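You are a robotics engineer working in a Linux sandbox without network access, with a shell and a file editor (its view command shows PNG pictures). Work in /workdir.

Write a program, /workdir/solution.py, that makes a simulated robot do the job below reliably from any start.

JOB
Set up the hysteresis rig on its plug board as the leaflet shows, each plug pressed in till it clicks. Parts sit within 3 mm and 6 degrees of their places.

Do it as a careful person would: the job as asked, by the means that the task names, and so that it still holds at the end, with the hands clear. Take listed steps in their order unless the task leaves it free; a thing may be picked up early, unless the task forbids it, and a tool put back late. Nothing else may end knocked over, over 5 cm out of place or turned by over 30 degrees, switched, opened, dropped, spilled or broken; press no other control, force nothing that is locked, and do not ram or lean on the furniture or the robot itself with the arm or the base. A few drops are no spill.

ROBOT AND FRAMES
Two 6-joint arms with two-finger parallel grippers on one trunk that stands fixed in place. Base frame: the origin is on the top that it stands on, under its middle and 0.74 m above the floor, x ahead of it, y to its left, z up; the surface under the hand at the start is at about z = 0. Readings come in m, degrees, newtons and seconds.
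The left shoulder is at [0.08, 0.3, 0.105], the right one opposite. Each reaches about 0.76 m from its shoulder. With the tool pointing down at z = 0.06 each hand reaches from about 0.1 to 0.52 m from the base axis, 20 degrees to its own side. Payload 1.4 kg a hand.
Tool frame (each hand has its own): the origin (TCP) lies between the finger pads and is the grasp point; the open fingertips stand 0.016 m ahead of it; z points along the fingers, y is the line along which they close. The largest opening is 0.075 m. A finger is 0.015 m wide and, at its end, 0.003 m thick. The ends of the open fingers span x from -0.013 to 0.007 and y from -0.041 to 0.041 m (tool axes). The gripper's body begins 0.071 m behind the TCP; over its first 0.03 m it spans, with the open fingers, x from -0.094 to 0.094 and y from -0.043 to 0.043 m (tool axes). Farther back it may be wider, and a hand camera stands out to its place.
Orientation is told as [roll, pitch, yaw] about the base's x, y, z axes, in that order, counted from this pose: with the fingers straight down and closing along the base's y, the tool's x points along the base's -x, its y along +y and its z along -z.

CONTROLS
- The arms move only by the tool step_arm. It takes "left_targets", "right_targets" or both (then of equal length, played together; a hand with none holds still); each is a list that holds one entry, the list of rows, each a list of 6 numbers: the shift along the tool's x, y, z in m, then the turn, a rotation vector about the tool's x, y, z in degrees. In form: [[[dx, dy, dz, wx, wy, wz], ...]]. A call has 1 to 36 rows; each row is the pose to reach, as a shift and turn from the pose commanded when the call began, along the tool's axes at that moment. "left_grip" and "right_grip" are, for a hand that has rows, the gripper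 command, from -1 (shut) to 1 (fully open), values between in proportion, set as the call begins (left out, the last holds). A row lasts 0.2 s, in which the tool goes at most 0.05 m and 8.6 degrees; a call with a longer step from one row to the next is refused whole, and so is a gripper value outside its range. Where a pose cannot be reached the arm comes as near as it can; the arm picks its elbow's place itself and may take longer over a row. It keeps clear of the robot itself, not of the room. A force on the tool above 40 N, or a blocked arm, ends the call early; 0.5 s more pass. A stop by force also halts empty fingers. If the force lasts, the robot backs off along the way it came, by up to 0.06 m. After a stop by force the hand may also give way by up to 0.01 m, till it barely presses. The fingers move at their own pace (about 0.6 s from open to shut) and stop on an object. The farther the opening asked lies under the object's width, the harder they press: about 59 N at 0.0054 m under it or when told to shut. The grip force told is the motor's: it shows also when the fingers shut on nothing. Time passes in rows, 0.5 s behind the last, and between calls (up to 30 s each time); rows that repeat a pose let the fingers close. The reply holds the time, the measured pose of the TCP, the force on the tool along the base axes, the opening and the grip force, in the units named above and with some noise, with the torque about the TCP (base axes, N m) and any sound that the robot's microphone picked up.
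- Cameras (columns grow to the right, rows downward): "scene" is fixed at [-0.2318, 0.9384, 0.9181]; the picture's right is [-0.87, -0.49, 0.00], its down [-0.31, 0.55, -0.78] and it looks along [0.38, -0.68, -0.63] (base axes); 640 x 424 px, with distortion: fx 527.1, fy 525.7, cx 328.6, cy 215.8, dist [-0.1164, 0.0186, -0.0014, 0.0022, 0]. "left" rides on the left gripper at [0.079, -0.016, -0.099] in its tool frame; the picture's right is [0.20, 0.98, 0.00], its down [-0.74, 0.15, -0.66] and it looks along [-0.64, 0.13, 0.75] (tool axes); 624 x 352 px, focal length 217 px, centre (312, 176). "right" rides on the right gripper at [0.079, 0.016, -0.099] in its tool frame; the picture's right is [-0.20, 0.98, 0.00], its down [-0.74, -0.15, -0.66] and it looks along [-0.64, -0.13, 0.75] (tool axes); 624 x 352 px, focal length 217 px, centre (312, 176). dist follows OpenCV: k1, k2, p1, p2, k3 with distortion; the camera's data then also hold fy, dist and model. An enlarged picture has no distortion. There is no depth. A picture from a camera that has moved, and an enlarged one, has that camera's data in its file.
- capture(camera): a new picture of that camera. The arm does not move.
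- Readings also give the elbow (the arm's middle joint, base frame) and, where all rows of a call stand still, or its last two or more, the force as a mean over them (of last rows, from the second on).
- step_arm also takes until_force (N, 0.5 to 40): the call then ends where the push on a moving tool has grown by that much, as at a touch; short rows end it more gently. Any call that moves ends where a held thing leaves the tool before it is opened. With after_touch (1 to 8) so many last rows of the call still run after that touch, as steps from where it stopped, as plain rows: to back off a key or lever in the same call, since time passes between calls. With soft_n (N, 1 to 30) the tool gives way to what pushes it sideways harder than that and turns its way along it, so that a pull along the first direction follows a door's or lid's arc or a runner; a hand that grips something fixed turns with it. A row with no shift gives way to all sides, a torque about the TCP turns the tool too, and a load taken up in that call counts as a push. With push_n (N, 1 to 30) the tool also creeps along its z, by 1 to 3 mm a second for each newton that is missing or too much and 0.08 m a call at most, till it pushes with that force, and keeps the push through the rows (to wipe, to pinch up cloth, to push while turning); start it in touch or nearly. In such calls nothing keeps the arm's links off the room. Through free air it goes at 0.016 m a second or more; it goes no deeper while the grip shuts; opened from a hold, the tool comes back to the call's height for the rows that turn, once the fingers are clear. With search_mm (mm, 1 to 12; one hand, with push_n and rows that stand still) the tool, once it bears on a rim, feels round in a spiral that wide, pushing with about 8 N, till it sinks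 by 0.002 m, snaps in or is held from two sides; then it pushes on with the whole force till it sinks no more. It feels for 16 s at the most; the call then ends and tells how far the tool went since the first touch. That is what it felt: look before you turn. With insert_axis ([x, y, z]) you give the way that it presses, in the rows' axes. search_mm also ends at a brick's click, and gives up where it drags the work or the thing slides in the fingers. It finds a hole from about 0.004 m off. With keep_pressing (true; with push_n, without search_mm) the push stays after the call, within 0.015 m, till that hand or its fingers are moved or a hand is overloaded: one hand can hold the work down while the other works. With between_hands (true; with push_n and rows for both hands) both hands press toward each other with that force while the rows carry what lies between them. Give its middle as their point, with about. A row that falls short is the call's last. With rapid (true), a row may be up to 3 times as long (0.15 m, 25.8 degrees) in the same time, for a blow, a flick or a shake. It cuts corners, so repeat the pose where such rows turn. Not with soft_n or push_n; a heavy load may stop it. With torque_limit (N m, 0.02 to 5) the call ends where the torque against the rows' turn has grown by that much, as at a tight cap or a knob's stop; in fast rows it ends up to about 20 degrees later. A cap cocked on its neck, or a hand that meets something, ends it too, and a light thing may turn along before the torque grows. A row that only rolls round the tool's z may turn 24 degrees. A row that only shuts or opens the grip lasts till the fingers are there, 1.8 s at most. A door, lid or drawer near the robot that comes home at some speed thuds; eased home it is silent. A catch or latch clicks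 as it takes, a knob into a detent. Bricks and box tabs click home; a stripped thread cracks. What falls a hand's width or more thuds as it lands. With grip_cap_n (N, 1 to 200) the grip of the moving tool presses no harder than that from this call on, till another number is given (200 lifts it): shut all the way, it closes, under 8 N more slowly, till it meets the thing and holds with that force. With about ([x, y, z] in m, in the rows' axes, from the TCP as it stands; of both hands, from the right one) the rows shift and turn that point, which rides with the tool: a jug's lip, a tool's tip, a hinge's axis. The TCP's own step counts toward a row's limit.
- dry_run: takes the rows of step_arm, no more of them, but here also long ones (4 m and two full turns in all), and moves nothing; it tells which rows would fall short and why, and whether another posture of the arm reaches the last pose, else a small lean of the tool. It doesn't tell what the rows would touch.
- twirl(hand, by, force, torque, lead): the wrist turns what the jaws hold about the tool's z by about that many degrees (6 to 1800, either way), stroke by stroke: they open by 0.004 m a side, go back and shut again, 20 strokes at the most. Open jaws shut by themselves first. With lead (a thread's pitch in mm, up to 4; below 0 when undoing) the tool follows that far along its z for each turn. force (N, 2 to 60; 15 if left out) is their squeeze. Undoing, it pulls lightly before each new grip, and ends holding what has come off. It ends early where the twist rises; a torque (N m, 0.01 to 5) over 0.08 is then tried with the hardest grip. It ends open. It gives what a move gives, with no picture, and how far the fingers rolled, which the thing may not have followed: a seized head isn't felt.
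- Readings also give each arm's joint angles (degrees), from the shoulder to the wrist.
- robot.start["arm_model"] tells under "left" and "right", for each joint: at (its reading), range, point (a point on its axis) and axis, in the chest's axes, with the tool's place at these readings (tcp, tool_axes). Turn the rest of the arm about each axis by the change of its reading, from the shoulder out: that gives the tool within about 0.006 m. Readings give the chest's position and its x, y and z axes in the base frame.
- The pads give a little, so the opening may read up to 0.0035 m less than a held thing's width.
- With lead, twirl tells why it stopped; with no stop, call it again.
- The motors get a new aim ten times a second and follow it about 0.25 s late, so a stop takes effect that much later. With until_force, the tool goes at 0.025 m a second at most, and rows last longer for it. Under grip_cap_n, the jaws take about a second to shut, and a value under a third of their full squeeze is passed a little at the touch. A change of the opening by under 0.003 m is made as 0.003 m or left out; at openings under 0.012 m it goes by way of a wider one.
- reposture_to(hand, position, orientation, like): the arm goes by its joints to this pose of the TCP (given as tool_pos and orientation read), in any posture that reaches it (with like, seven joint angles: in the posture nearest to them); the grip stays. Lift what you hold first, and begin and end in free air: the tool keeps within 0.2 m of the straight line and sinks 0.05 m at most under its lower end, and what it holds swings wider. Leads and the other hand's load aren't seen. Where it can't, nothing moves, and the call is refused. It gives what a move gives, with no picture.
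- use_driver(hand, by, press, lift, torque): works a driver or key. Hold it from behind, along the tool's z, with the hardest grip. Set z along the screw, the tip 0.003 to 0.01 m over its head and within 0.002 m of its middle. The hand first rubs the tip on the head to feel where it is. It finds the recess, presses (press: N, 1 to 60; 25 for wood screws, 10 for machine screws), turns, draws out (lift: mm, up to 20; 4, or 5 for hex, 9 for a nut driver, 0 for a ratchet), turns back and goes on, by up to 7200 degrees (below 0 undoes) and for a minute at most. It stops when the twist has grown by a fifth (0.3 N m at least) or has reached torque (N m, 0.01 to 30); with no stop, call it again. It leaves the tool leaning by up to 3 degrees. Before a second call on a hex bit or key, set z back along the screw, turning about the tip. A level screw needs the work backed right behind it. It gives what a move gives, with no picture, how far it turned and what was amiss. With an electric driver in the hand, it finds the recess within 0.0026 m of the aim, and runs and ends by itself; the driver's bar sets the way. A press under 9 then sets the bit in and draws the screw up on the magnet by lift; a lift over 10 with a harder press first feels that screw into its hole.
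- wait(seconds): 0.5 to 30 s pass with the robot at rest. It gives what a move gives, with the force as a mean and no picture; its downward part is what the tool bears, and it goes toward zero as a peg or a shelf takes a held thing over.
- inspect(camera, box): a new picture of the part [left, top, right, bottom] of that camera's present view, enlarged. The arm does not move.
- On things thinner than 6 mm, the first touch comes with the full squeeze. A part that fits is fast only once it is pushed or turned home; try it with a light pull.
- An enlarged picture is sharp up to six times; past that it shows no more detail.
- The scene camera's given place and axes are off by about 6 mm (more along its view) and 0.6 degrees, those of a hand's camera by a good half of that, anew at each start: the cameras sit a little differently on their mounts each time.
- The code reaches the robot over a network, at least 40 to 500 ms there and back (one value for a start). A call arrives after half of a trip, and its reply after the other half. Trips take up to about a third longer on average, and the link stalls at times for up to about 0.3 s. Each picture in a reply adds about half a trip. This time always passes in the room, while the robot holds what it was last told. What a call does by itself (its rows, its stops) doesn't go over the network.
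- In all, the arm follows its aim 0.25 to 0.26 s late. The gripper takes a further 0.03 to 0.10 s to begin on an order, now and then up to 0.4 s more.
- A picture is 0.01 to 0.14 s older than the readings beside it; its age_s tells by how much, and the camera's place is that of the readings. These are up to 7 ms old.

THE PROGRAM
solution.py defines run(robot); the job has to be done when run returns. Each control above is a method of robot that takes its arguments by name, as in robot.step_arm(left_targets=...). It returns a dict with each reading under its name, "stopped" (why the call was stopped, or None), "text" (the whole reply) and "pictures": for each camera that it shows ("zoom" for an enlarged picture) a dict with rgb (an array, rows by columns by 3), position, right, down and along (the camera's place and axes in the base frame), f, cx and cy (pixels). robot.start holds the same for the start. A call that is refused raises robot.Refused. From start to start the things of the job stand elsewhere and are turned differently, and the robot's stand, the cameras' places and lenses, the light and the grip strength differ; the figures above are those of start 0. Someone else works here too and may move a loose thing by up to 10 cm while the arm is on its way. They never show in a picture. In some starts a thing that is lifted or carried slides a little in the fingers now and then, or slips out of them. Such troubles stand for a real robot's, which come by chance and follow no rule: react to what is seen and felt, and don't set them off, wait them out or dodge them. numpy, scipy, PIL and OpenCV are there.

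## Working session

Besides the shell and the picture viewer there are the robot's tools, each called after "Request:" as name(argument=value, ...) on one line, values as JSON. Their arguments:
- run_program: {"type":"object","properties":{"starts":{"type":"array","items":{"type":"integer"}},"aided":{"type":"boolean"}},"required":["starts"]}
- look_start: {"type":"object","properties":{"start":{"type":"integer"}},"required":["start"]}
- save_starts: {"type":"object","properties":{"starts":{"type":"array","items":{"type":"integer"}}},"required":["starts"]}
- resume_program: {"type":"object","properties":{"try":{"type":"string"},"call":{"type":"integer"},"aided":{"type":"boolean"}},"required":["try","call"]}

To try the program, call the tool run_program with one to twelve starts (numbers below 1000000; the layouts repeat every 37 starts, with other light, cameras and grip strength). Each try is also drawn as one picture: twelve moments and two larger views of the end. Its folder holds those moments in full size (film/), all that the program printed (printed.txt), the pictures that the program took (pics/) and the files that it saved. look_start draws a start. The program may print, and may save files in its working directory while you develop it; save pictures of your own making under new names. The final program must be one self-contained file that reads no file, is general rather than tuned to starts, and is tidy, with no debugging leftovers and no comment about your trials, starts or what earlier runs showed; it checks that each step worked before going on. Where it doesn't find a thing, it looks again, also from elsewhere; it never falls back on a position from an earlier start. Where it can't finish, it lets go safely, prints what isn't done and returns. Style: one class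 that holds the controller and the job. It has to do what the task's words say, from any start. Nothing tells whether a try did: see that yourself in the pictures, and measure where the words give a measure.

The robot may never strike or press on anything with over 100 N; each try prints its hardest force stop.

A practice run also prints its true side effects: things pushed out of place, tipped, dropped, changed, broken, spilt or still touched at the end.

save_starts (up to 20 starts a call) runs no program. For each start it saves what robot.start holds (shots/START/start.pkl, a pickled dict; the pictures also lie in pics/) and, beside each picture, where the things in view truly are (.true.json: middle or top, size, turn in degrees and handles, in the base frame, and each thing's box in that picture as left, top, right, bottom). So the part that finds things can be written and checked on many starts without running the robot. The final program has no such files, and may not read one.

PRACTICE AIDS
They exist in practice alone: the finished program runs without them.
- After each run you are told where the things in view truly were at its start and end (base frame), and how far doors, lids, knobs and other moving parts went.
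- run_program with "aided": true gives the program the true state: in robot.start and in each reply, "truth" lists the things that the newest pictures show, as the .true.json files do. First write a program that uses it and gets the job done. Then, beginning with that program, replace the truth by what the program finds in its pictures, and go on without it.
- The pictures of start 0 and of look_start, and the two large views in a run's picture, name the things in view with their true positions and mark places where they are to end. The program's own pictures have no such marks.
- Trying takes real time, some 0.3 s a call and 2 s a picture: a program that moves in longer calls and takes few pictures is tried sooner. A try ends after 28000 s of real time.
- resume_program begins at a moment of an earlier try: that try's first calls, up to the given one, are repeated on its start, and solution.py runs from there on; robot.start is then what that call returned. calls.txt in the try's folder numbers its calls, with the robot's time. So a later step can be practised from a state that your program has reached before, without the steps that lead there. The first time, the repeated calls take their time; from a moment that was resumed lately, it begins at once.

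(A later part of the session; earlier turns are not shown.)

```bash
cd /workdir; ls; grep -n "cost" src/g_rig.py
```

```text
data
dev
old
pics
runs
shots
solution.py
src
start0
viz
435:    def place_costs(self, maps, hand, kind, grasps, places, gap=FINGER_GAPS[1], strict=True):
436:        """The cost of each place with each grasp; sockets have to be in the camera's view, and failures are shunned.
442:        costs = np.concatenate([handling_costs(maps, self.arms[hand], grasps, poses[i:i + 50], lifts[i:i + 50], gap, strict)
446:        costs += np.where(seated[:, None], seeing, 2.5 * np.maximum(0.45 - dip, 0))
451:                costs[i] += 2 * alike
452:        return costs
461:        """The cheapest chain of transfers that takes a part to its goal: its cost and its first grasp."""
464:            roomy, tight = (np.hstack([self.place_costs(maps, hand, part.kind, grasps, [part], gap)[0] for hand in HANDS])
467:                return Record(cost=np.inf)
469:        costs = np.hstack([self.place_costs(maps, hand, part.kind, grasps, places) for hand in HANDS])
470:        arrived, holding = costs_to_go(costs, places)
473:            plan.cost = self.best_place(plan)[0]
477:        plan.next = places[(costs[:, totals.argmin()] + arrived).argmin()]
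478:        plan.cost, plan.hand, plan.grasp, plan.width = totals.min(), HANDS[hand], grasps.tool[index], grasps.width[index]
482:        """The cheapest of the plan's places for the part as it lies in the fingers, and its cost."""
485:                       cost=np.zeros(1))
487:        roomy, tight = (self.place_costs(maps, held.hand, held.part.kind, grasp, plan.places, gap, False)[:, 0]
497:            best = Record(cost=np.inf)
499:                best = min([best] + [self.plan(part, goal, count) for part in parts], key=lambda plan: plan.cost)
500:                if best.cost < good_enough:
501:                    useful = [place.pose for place, cost in zip(best.places, best.arrived) if not place.on and cost < best.cost]
519:        self.trace("pick", part.kind, hand=hand, cost=plan.cost, tool=planned, width=plan.width, gap=gap, on=part.on)  #D
701:        costs = np.array([self.place_costs(maps, hand, plug.kind, POKES, [plug], 0)[0] for hand in HANDS])
702:        if costs.min() == np.inf:
704:        hand, self.clicked = HANDS[costs.min(1).argmin()], False
705:        tool = self.touch(hand, plug, POKES.tool[costs.min(0).argmin()])
723:        taking = np.hstack([self.place_costs(around, hand, kind, GRASPS[kind], ends, FINGER_GAPS[0]) for hand in HANDS])
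724:        touching = np.array([self.place_costs(over, hand, kind, POKES, tops, 0) for hand in HANDS])
725:        costs = (touching[:, :1] + touching - logsumexp(-taking, axis=1)[:, None])[:, 1:]
726:        if not np.isfinite(costs).any():
728:        side, move, poke = np.unravel_index(costs.argmin(), costs.shape)
777:            if self.best_place(plan)[0] > plan.cost:
785:        cost, place = self.best_place(plan)
786:        self.trace("place", plan.part.kind, cost=cost, on=place.on, goal=place.goal is not None, pose=place.pose, tool=place.pose @ self.held.grasp)  #D
794:        cost, place = self.best_place(Record(places=places, arrived=np.array([3 * place.extra for place in places]), maps=maps))
795:        tool = place.pose @ self.held.grasp if cost < np.inf else self.held.origin
```

```bash
cd /workdir; wc -l src/*; sed -n 1,420p src/g_rig.py
```

```text
   143 src/a_geom.py
   213 src/b_shapes.py
   237 src/c_vision.py
    61 src/d_calib.py
   282 src/e_find.py
   315 src/f_plan.py
   870 src/g_rig.py
  2121 total
# ---------------------------------------------------------------- the robot at work

# Joint angles of the right arm; the left arm mirrors them.
PARK = (-40, -15, 105, 80, 0, 0)
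SURVEY = [(-35, -9, 93, 80, -17, 7), (-7, -16, 95, 77, 14, 78), (2, 13, 80, 74, 36, 99), (42, -8, 102, 79, 20, 107),
          (52, -13, 100, 77, -5, -32), (30, -31, 128, 25, 44, -93), (49, 1, 86, 79, 11, -87), (-37, 5, 88, 82, -45, -83),
          (0, 8, 107, 80, -39, -34)]
MIRROR = {"right": np.ones(6), "left": np.array([-1, 1, 1, 1, -1, -1])}
PLAY = np.array([0.6, 0, 0, 0.5, 1, 1.2])
WIDEST, LOOKING = 0.075, 0.019
BLOCKED = 3.6 * MM  # A lag beyond what the joints' friction makes.
PROUD = 2.4 * MM  # How high a plug stands in its socket before it clicks.
CORE_SEAT = shift(0, CRADLE_Y * MM, BOARD_TOP * MM)
# The leaflet's steps: the parts of each and their places on the board.
STEPS = [[(kind, shift(x * MM, y * MM, BOARD_TOP * MM)) for kind in kinds for x, y in SOCKETS[kind]]
         for kinds in (("link",), ("white", "yellow", "orange", "green"))]
STEPS += [[("core", CORE_SEAT)], *([(kind, CORE_SEAT @ shift(x * MM, 0, 0.04))] for kind, x in COILS.items()),
          [("yoke", CORE_SEAT @ shift(z=0.07))]]
NAMES = {"link": "link plug", "white": "fuse plug", "yellow": "yellow resistor plug", "orange": "orange resistor plug",
         "green": "capacitor plug", "core": "ferrite core", "red": "red coil", "blue": "blue coil", "yoke": "ferrite yoke"}
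MOST_TROUBLES, MOST_TRANSFERS, MOST_DABS, MOST_TIPS = 14, 80, 12, 6


class HysteresisRig:
    """The controller of both arms and the job. Whatever goes wrong raises an error and leads to a new survey."""

    def __init__(self, robot):
        self.robot, self.rng = robot, np.random.default_rng(0)
        self.held, self.way_out, self.stations, self.shunned, self.clicked = None, {}, {}, [], False
        self.lens = {hand: robot.start["pictures"][hand] for hand in HANDS}
        self.read, self.joints, self.width, self.mounts, self.zero = {}, {}, {}, {}, dict.fromkeys(HANDS, 0)
        self.note(robot.start)
        for hand in HANDS:
            # The tool's readings lie a steady bit beside the cameras' places, and are brought in line with them.
            self.mounts[hand] = inverse(self.read[hand]) @ self.camera_pose(self.lens[hand])
            self.zero[hand] = self.read[hand][:3, :3] @ (self.mounts[hand][:3, 3] - CAMERA_PLACE[hand])
            self.mounts[hand][:3, 3] = CAMERA_PLACE[hand]
        self.note(robot.start)
        self.aim, self.aim_known = dict(self.read), dict.fromkeys(HANDS, True)
        self.errors = np.zeros(ERROR_COUNT)
        self.arms = {hand: arm_errors(self.errors, hand) for hand in HANDS}
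        self.cast, self.slabs, self.parts, self.cloth = {}, {}, [], np.zeros(MAP_SIZE, np.float32)
        self.steps = [[Record(kind=kind, pose=pose, part=None, home=False) for kind, pose in step] for step in STEPS]

    # ------------------------------------------------------------ moving

    def note(self, reply):
        self.reply = reply
        self.clicked |= "snap" in reply["text"]
        for hand in HANDS:
            pose = shift(*np.array(reply[hand + "_tool_pos"]) + self.zero[hand])
            pose[:3, :3] = Rotation.from_euler("xyz", reply[hand + "_orientation"], degrees=True).as_matrix() @ DOWN[:3, :3]
            self.read[hand], self.joints[hand], self.width[hand] = pose, backward(hand, pose), reply[hand + "_grip_width"]

    def tool(self, hand):
        return true_tool(self.arms[hand], self.joints[hand])

    def lag(self, hand):
        """How far the tool is above the pose that it was sent to: it grows as the tool presses on something."""
        return self.read[hand][2, 3] - self.aim[hand][2, 3]

    def play(self, hand, rows, touching=False, **options):
        """Sends the arm through rows of joint angles and keeps track of the pose that it was last sent to."""
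        if joint_room(np.array(rows)).min() < -1:
            raise RuntimeError("a pose is out of reach")
        poses = forward(hand, np.array(rows))
        for first in range(0, len(poses), 36):
            steps = [twist_of(inverse(self.aim[hand]) @ pose) / (1, 1, 1, DEG, DEG, DEG) for pose in poses[first:first + 36]]
            self.note(self.robot.step_arm(**{hand + "_targets": [np.array(steps).tolist()]}, **options))
            self.aim[hand] = poses[first:first + 36][-1]
            self.trace_move(hand, len(steps), touching, options)  #D
            miss = twist_of(inverse(self.aim[hand]) @ self.read[hand])
            allowed = np.inf if touching or not self.aim_known[hand] else 0.015
            if self.reply["stopped"] or np.linalg.norm(miss[:3]) > (4 * MM if "out of reach" in self.reply["text"] else allowed):
                self.aim[hand], self.aim_known[hand] = self.read[hand], False
                raise RuntimeError(self.reply["stopped"] or "the arm fell short")
        if not touching:
            self.aim[hand] = self.aim[hand] @ pose_of(miss * (0.3 if self.aim_known[hand] else 1))
            self.aim_known[hand] = True

    def follow(self, hand, waypoints, pace=0.04, **options):
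        """Moves through joint waypoints, slowly at both ends."""
        waypoints = [backward(hand, self.aim[hand]), *waypoints]
        if not np.isfinite(waypoints).all():
            raise RuntimeError("a pose is out of reach")
        dense = np.concatenate([np.linspace(a, b, 25) for a, b in zip(waypoints, waypoints[1:])])
        poses = forward(hand, dense)
        way = np.r_[0, np.cumsum([max(distance, angle * 0.005) + 1e-7 for distance, angle in map(apart, poses, poses[1:])])]
        speed = np.minimum(min(pace, 0.038), 0.008 + 0.5 * np.minimum(way, way[-1] - way))
        clock = np.r_[0, np.cumsum(np.diff(way) / np.maximum(speed[1:], speed[:-1]))]
        ticks = np.linspace(0, clock[-1], int(clock[-1]) + 2)[1:]
        rows = np.stack([np.interp(ticks, clock, column) for column in dense.T], 1)
        self.play(hand, [*rows, rows[-1]], **options)

    def line(self, hand, tool, pace=0.02, **options):
        """Moves the tool straight to a pose."""
        start = true_tool(self.arms[hand], backward(hand, self.aim[hand]))
        twist = twist_of(inverse(start) @ tool)
        tools = np.array([start @ pose_of(twist * share) for share in (0.25, 0.5, 0.75, 1)])
        self.follow(hand, joints_for(self.arms[hand], tools), pace, **options)

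    def ease_to(self, hand, tool, touching=False):
        """Comes down to a pose with every joint turning one way, so that its play always lies on the same side."""
        joints, above = joints_for(self.arms[hand], np.array([tool, shift(z=6 * MM) @ tool]))
        start = above + np.where(above - joints > -0.1, PLAY, -PLAY)
        now = backward(hand, self.aim[hand])
        lead = np.linspace(now, start, 2 + int(np.nan_to_num(abs(start - now)).max() / 3.5))[1:]
        self.play(hand, [*lead, start, (start + joints) / 2, joints, joints], touching)

    def bear(self, hand, tool, force):
        """Bears down at a pose with about so many newtons; every joint is sent ahead by what it will yield."""
        joints = joints_for(self.arms[hand], shift(z=-force * FLEX) @ tool)
        self.follow(hand, [pushing(hand, joints, np.array([0, 0, -force]))], 0.006, touching=True)

    def set_fingers(self, hand, opening, touching=True):
        self.play(hand, [backward(hand, self.aim[hand])], touching, **self.grip(hand, opening))

    @staticmethod
    def grip(hand, opening):
        return {hand + "_grip": float(np.clip(2 * opening / WIDEST - 1, -1, 1))}

    def heights(self, without=None, more=()):
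        """The height map of everything that is known to stand on the table."""
        slabs = {name: pose for name, pose in self.slabs.items() if name != "leaflet"}
        leaflet = leaflet_solids(self.slabs["leaflet"]) if "leaflet" in self.slabs else []
        return height_map([*FIXTURES, *leaflet, *solids_of(slabs, self.standing(without)), *more])

    def standing(self, without=None):
        return [part for part in self.parts if part is not without and not (self.held and part is self.held.part)]

    def holds(self, hand):
        return self.held is not None and self.held.hand == hand

    def tool_points(self, hand, opening):
        """Points on the gripper and on what it holds."""
        if self.holds(hand):
            load = carry(inverse(self.held.grasp), SHAPES[self.held.part.kind].outline)
            return np.r_[gripper_points(hand, self.width[hand]), load]
        return gripper_points(hand, opening)

    def travel(self, hand, joints, opening=LOOKING):
        """Goes round or over everything to these joint angles; the other arm is parked first."""
        other = OTHER[hand]
        if not np.allclose(joints, PARK * MIRROR[hand]):
            self.park(other)
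        heights = self.heights(more=arm_solids(self.arms[other], self.joints[other], self.width[other]))
        near_map, points = widened(heights, MM) - 2 * MM, self.tool_points(hand, opening)
        for margin, cloth in ((0.02, self.cloth), (0.008, 0.5 * self.cloth), (0.005, 0)):
            far_map = widened(np.maximum(heights, cloth), margin)
            path = route(near_map, far_map, self.arms[hand], self.joints[hand], joints, points, self.rng)
            if path:
                return self.follow(hand, path, 2 * margin, **({} if self.holds(hand) else self.grip(hand, opening)))
        raise RuntimeError("there is no free way")

    def park(self, hand):
        if abs(self.joints[hand] - PARK * MIRROR[hand]).max() > 4:
            self.travel(hand, PARK * MIRROR[hand])

    def leave(self, hand):
        """Takes the hand out of a tight place by the way that was kept free for it."""
        if hand in self.way_out:
            self.line(hand, self.way_out.pop(hand))

    # ------------------------------------------------------------ looking

    @staticmethod
    def camera_pose(picture):
        u, _, v = np.linalg.svd(np.c_[picture["right"], picture["down"], picture["along"]])
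        pose = shift(*picture["position"])
        pose[:3, :3] = u @ v
        return pose

    def mount(self, hand):
        return self.mounts[hand] @ self.arms[hand].mount

    def picture(self, hand, box=None):
        """A view from the hand's camera, enlarged to the box if one is given."""
        reply = self.robot.inspect(camera=hand, box=box) if box else self.robot.capture(camera=hand)
        picture = reply["pictures"]["zoom" if box else hand]
        self.clicked |= "snap" in reply["text"]
        self.read[hand] = self.camera_pose(picture) @ inverse(self.mounts[hand])
        self.joints[hand] = backward(hand, self.read[hand])
        view = Record(hand=hand, joints=self.joints[hand], rgb=picture["rgb"], f=picture["f"], whole=not box,
                      centre=np.array([picture["cx"], picture["cy"]]) - 0.5, carried=gripper_solids(self.width[hand]),
                      image=cv2.GaussianBlur(picture["rgb"], (0, 0), 0.6), blurred=cv2.GaussianBlur(picture["rgb"], (0, 0), 1.8))
        self.set_pose(view)
        self.trace_view(view)  #D
        return view

    def set_pose(self, view):
        tool = true_tool(self.arms[view.hand], view.joints)
        view.pose, view.obstacles = tool @ self.mount(view.hand), placed(view.carried, tool)

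    def prepare(self, view, margin):
        """Labels the view's colours, leaving out the hand."""
        view.labels = labelled(view.rgb, self.cast[view.hand])
        paint(view, view.obstacles, margin)
        view.pale = np.where(view.labels == LABEL["dark"], labelled(view.rgb, self.cast[view.hand], 2), view.labels)
        return view

    def look(self, hand, point, size):
        """An enlarged view that takes in so many metres round the point."""
        lens = self.lens[hand]
        whole = np.array(lens["rgb"].shape[1::-1])
        x, y, z = carry(inverse(self.tool(hand) @ self.mount(hand)), point[None])[0]
        extent = whole * np.clip(size * lens["f"] / z / whole[1], 1 / 6, 1)
        corner = np.clip(np.array([x, y]) / z * lens["f"] + (lens["cx"], lens["cy"]) - extent / 2, 0, whole - extent)
        return self.prepare(self.picture(hand, np.r_[corner, corner + extent].round().astype(int).tolist()), MM)

    def with_load(self, view):
        """The view with what the hand holds counted as a part of the hand."""
        if self.holds(view.hand):
            view.carried = view.carried + placed(SHAPES[self.held.part.kind].solids, inverse(self.held.grasp))
            self.set_pose(view)
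        return view

    def look_around(self, point, count, size=0.14):
        """Near views of a point from different sides."""
        far_map, solids = widened(np.maximum(self.heights(), self.cloth), 0.025), solids_of(self.slabs, self.standing())
        choices = {hand: viewpoints(far_map, self.arms[hand], self.mount(hand), point, solids,
                                    self.tool_points(hand, LOOKING), self.rng) for hand in HANDS}
        hand = max(HANDS, key=lambda hand: len(choices[hand][0]))
        joints, eyes = choices[hand]
        views = []
        for index in spread_out(eyes, min(count, len(eyes))) if len(eyes) else ():
            self.travel(hand, joints[index])
            views.append(self.prepare(self.with_load(self.look(hand, point, size)), 3 * MM))
        return views

    def survey(self):
        """Looks over the whole table with both hands, and learns from it where everything is, the hands included."""
        views = []
        for hand in HANDS:
            self.park(hand)
        for hand in HANDS:
            width, height = self.lens[hand]["rgb"].shape[1::-1]
            poses, heights = SURVEY * MIRROR[hand], widened(self.heights(), 0.012)
            for joints in poses[arm_is_clear(heights, self.arms[hand], poses, self.tool_points(hand, LOOKING))]:
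                self.travel(hand, joints)
                boxes = [0, 0, width // 2, height // 2], [width // 2, 0, width, height // 2], None
                views += [self.with_load(self.picture(hand, box)) for box in boxes]
            if hand not in self.cast:
                self.cast[hand] = colour_cast([view for view in views if view.hand == hand])
        self.locate_slabs([self.prepare(view, 3 * MM) for view in views])
        self.locate_parts(views)

    def locate_slabs(self, views):
        """Finds the board, the block, the tray and the leaflet, and the arms' errors from how they show."""
        wholes = [view for view in views if view.whole]

        def sightings(name, pose, reaches, prior):
            result = []
            for group in (views[first:first + 3] for first in range(0, len(views), 3)):
                found = fit(group if reaches[0] < 10 else group[2:], SHAPES[name], pose, prior, reaches)
                if found.count > 50 and found.score > 0.4:
                    information = loosened(found.information * found.score ** 4, stiffness(0.6, 0.12)) + np.eye(6)
                    result.append(Record(hand=group[0].hand, name=name, joints=group[0].joints,
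                                         seen=inverse(group[0].pose) @ found.pose, root=np.linalg.cholesky(information).T,
                                         weight=(found.score - 0.4) * found.count))
            return result

        def learn(slabs, seen):
            if len(seen) < 3:
                raise RuntimeError("the plug board does not show")
            self.errors, slabs, _ = calibrate(self.errors, slabs, seen, self.mounts)
            self.arms = {hand: arm_errors(self.errors, hand) for hand in HANDS}
            for view in views:
                self.set_pose(view)
            return slabs

        def guesses(name, planes, yaws, least):
            found = slab_guesses(wholes, name, planes, yaws)
            if len(found) < least:
                raise RuntimeError(f"the {name} does not show")
            return found

        boards = guesses("board", [shift(z=BOARD_TOP * MM)], range(0, 180, 6), 1)[:3]
        boards += [pose @ turn(2, 180) for pose in boards]
        trials = [(pose, sightings("board", pose, (25, 15, 8, 4, 2, 1), stiffness(20, 4))) for pose in boards]
        board, seen = max(trials, key=lambda trial: sum(sighting.weight for sighting in trial[1]))
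        slabs = learn({"board": board}, seen)
        slabs = learn(slabs, sightings("board", slabs["board"], (12, 7, 4, 2, 1), stiffness(10, 2)))
        woods = sorted(guesses("block", [shift(z=0.014)], range(0, 180, 4), 2)[:2], key=lambda pose: pose[1, 3])
        slabs.update(block=shift(z=0.006) @ woods[0], tray=shift(z=0.006) @ woods[1])
        for reaches, prior in (((12, 7, 4, 2, 1), stiffness(8, 1.5)), ((5, 3, 2, 1), stiffness(4, 0.7))):
            slabs = learn(slabs, sum((sightings(name, pose, reaches, prior) for name, pose in slabs.items()), []))
        leaning = [shift(x=x) @ turn(2, -90) @ turn(0, 60) @ shift(y=0.1525) for x in np.arange(0.38, 0.6, 0.015)]
        fits = [fit(wholes, SHAPES["leaflet"], pose, stiffness(20, 2), (20, 12, 6, 3, 2))
                for pose in guesses("leaflet", leaning, [0], 1)[:8]]
        slabs["leaflet"] = max(fits, key=lambda found: found.score).pose
        for name, pose in slabs.items():
            self.move_slab(name, pose)

    def move_slab(self, name, pose):
        """Notes a slab's new place; what is seated in it goes along."""
        for part in self.parts:
            if part.on == name:
                part.pose = pose @ inverse(self.slabs[name]) @ part.pose
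        self.slabs[name] = pose

    def goals(self):
        return [goal for step in self.steps for goal in step]

    def locate_parts(self, views):
        """Finds the parts that are not yet in place; if one is doubtful or missing, it looks again from elsewhere."""
        self.check_goals(views)
        known = [goal.part for goal in self.goals() if goal.part]
        former = [part for part in self.standing() if all(part is not other for other in known)]
        if self.held:
            self.held.part.pose = shift(z=1)
            known.append(self.held.part)
        for looks_left in (2, 1, 0):
            colours = colour_map(views, self.slabs, known)
            found = find_parts(views, colours, self.slabs, known, former, self.rng)
            for part in found:
                part.pose = part.pose if part.on else settled(part.kind, part.pose, self.slabs)
            self.parts = known + found
            self.cloth = cloth_heights(colours, solids_of(self.slabs, self.parts))
            self.trace_parts()  #D
            known = known + [part for part in found if part.merit > SURE]
            former = [part for part in found if part.merit <= SURE]
            missing = [kind for kind, count in PART_COUNTS.items() if sum(part.kind == kind for part in self.parts) < count]
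            if not (former or missing) or not looks_left:
                break
            points = [middle_of(part) for part in former]
            points += [spot for kind in missing for spot in spots(colours, kind, solids_of(self.slabs, self.parts))[:2]]
            for point in points[:4]:
                views = views + self.look_around(point, 3)
            for point in self.rng.choice(colours.points, 2, p=colours.unseen) if missing else ():
                views = views + self.look_around(point, 2, 0.3)
        for part in self.loose_parts():
            self.claim(part)

    def loose_parts(self):
        return [part for part in self.standing() if all(part is not goal.part for goal in self.goals())]

    def ways_round(self, goal):
        """The poses in which a part meets this goal."""
        return self.slabs["board"] @ goal.pose @ turn(2, np.arange(0, 360, 90 if goal.kind in COILS else 180))

    def claim(self, part):
        """Notes that a part is in its place if it is; a plug is home only once it has clicked."""
        plug = part.kind in SOCKETS
        for goal in self.goals():
            for pose in self.ways_round(goal) if goal.kind == part.kind and not goal.part else ():
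                miss = inverse(pose) @ part.pose
                distance, angle = apart(shift(z=np.clip(miss[2, 3], 0, 0.012 * plug)), miss)
                if distance < 2.5 * MM and angle < 5:
                    goal.part, goal.home, part.on = part, not plug, "board"

    def check_goals(self, views):
        """Takes back every goal whose part these views plainly do not show in its place."""
        for goal in self.goals():
            if goal.part:
                obstacles = solids_of(self.slabs, self.standing(goal.part))
                share, count = colour_share(views, SHAPES[goal.kind], goal.part.pose, obstacles)
                self.trace("check", goal.kind, share=share, count=count)  #D
                if count > 12 and share < 0.3:
                    goal.part.on, goal.part, goal.home = None, None, False

    def sight_slab(self, view, name):
        """Where this view shows the board or the block; its noted place follows by half."""
        others = {other: pose for other, pose in self.slabs.items() if other != name}
        obstacles = solids_of(others, self.standing()) + self.load_solids(view.hand)
        pose = self.slabs[name]
        frame = shift(*self.tool(view.hand)[:2, 3], pose[2, 3])
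        found = refit(view, SHAPES[name], pose, frame, (4, 4, 1.5), (0.5, 0.5, 1.2), obstacles, self.rng)
        self.trace_fit(view, name, pose, found, obstacles)  #D
        if found.score < 0.3 and found.count > 15:
            raise RuntimeError(f"the {name} is not where it was")
        step = twist_of(inverse(frame) @ found.pose @ inverse(pose) @ frame) * (0.5, 0.5, 0, 0, 0, 0.5)
        self.move_slab(name, frame @ pose_of(step) @ inverse(frame) @ pose)
        return found.pose

    def load_solids(self, hand):
        return placed(SHAPES[self.held.part.kind].solids, self.tool(hand) @ inverse(self.held.grasp)) if self.holds(hand) else []

    def sight(self, hand, part, again=False):
        """Where the hand, standing close before it, sees a part; how deep it lies follows from what bears it."""
        shape, level = SHAPES[part.kind], abs(part.pose[2, :3]).max() > 0.9999
        view = self.look(hand, middle_of(part), 0.12 if part.on or part.kind not in SOCKETS else 0.09)
        change, spread = np.eye(4), ((2.5, 2.5, 0.6), (0.3, 0.3, 4)) if level else ((2.5, 2.5, 1.5), (2, 2, 4))
        if again:
            spread = np.minimum(spread[0], 1.3), np.minimum(spread[1], 2)
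        if part.on:
            change = self.sight_slab(view, part.on) @ inverse(self.slabs[part.on])
            spread = (0.3, 0.3, 0.4 if part.on == "block" else 3), (0.3, 0.3, 1)
        obstacles = placed(solids_of(self.slabs, self.standing(part)), change)
        frame = change @ shift(*part.pose[:3, 3] if part.on else middle_of(part))
        found = refit(view, shape, change @ part.pose, frame, *spread, obstacles, self.rng)
        self.trace_fit(view, part.kind, change @ part.pose, found, obstacles)  #D
        if (found.score < 0.2 if again else found.score < 0.3 or found.share < 0.15) and found.count > 10:
            raise RuntimeError(f"the {NAMES[part.kind]} is not where it was")
        part.pose = settled(part.kind, found.pose, self.slabs) if level and not part.on else inverse(change) @ found.pose
        return found.pose

    def sight_held(self, view):
        """Measures how the part lies in the fingers: it keeps its distance from the camera, or has slid downwards."""
        held, tool = self.held, self.tool(view.hand)
        shape, pose = SHAPES[held.part.kind], tool @ inverse(between_pads(held.grasp, held.planned))
        sight = carry(inverse(held.grasp), shape.middle[None])[0] - self.mount(view.hand)[:3, 3]
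        kept, slid = (refit(view, shape, pose, tool @ turn(1, np.arctan2(axis[0], axis[2]) / DEG), *spread, [], self.rng)
                      for axis, *spread in ((sight, (1, 0.5, 0.25), (0.3, 0.4, 0.3)), (tool[2], (0.5, 0.5, 5), (0.3, 1.5, 0.3))))
        moved = np.linalg.norm(carry(slid.pose - pose, shape.middle[None]))
        found = slid if slid.merit > kept.merit + 0.12 and moved > 2 * MM else kept
        self.trace_fit(view, held.part.kind, pose, found, [], f"held({slid.merit - kept.merit:.2f})")  #D
        if found.score < 0.15:
            raise RuntimeError(f"the {NAMES[held.part.kind]} does not show in the fingers")
        held.grasp = inverse(found.pose) @ tool
        distance, angle = apart(pose, found.pose)
        if distance > 9 * MM or angle > 10:
            raise RuntimeError(f"the {NAMES[held.part.kind]} has slid in the fingers")

    def look_at_held(self):
        hand, shape = self.held.hand, SHAPES[self.held.part.kind]
        middle = carry(self.tool(hand) @ inverse(self.held.grasp), shape.middle[None])[0]
        self.sight_held(self.look(hand, middle, 0.05 + 2 * shape.half.max()))

    # ------------------------------------------------------------ planning
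```

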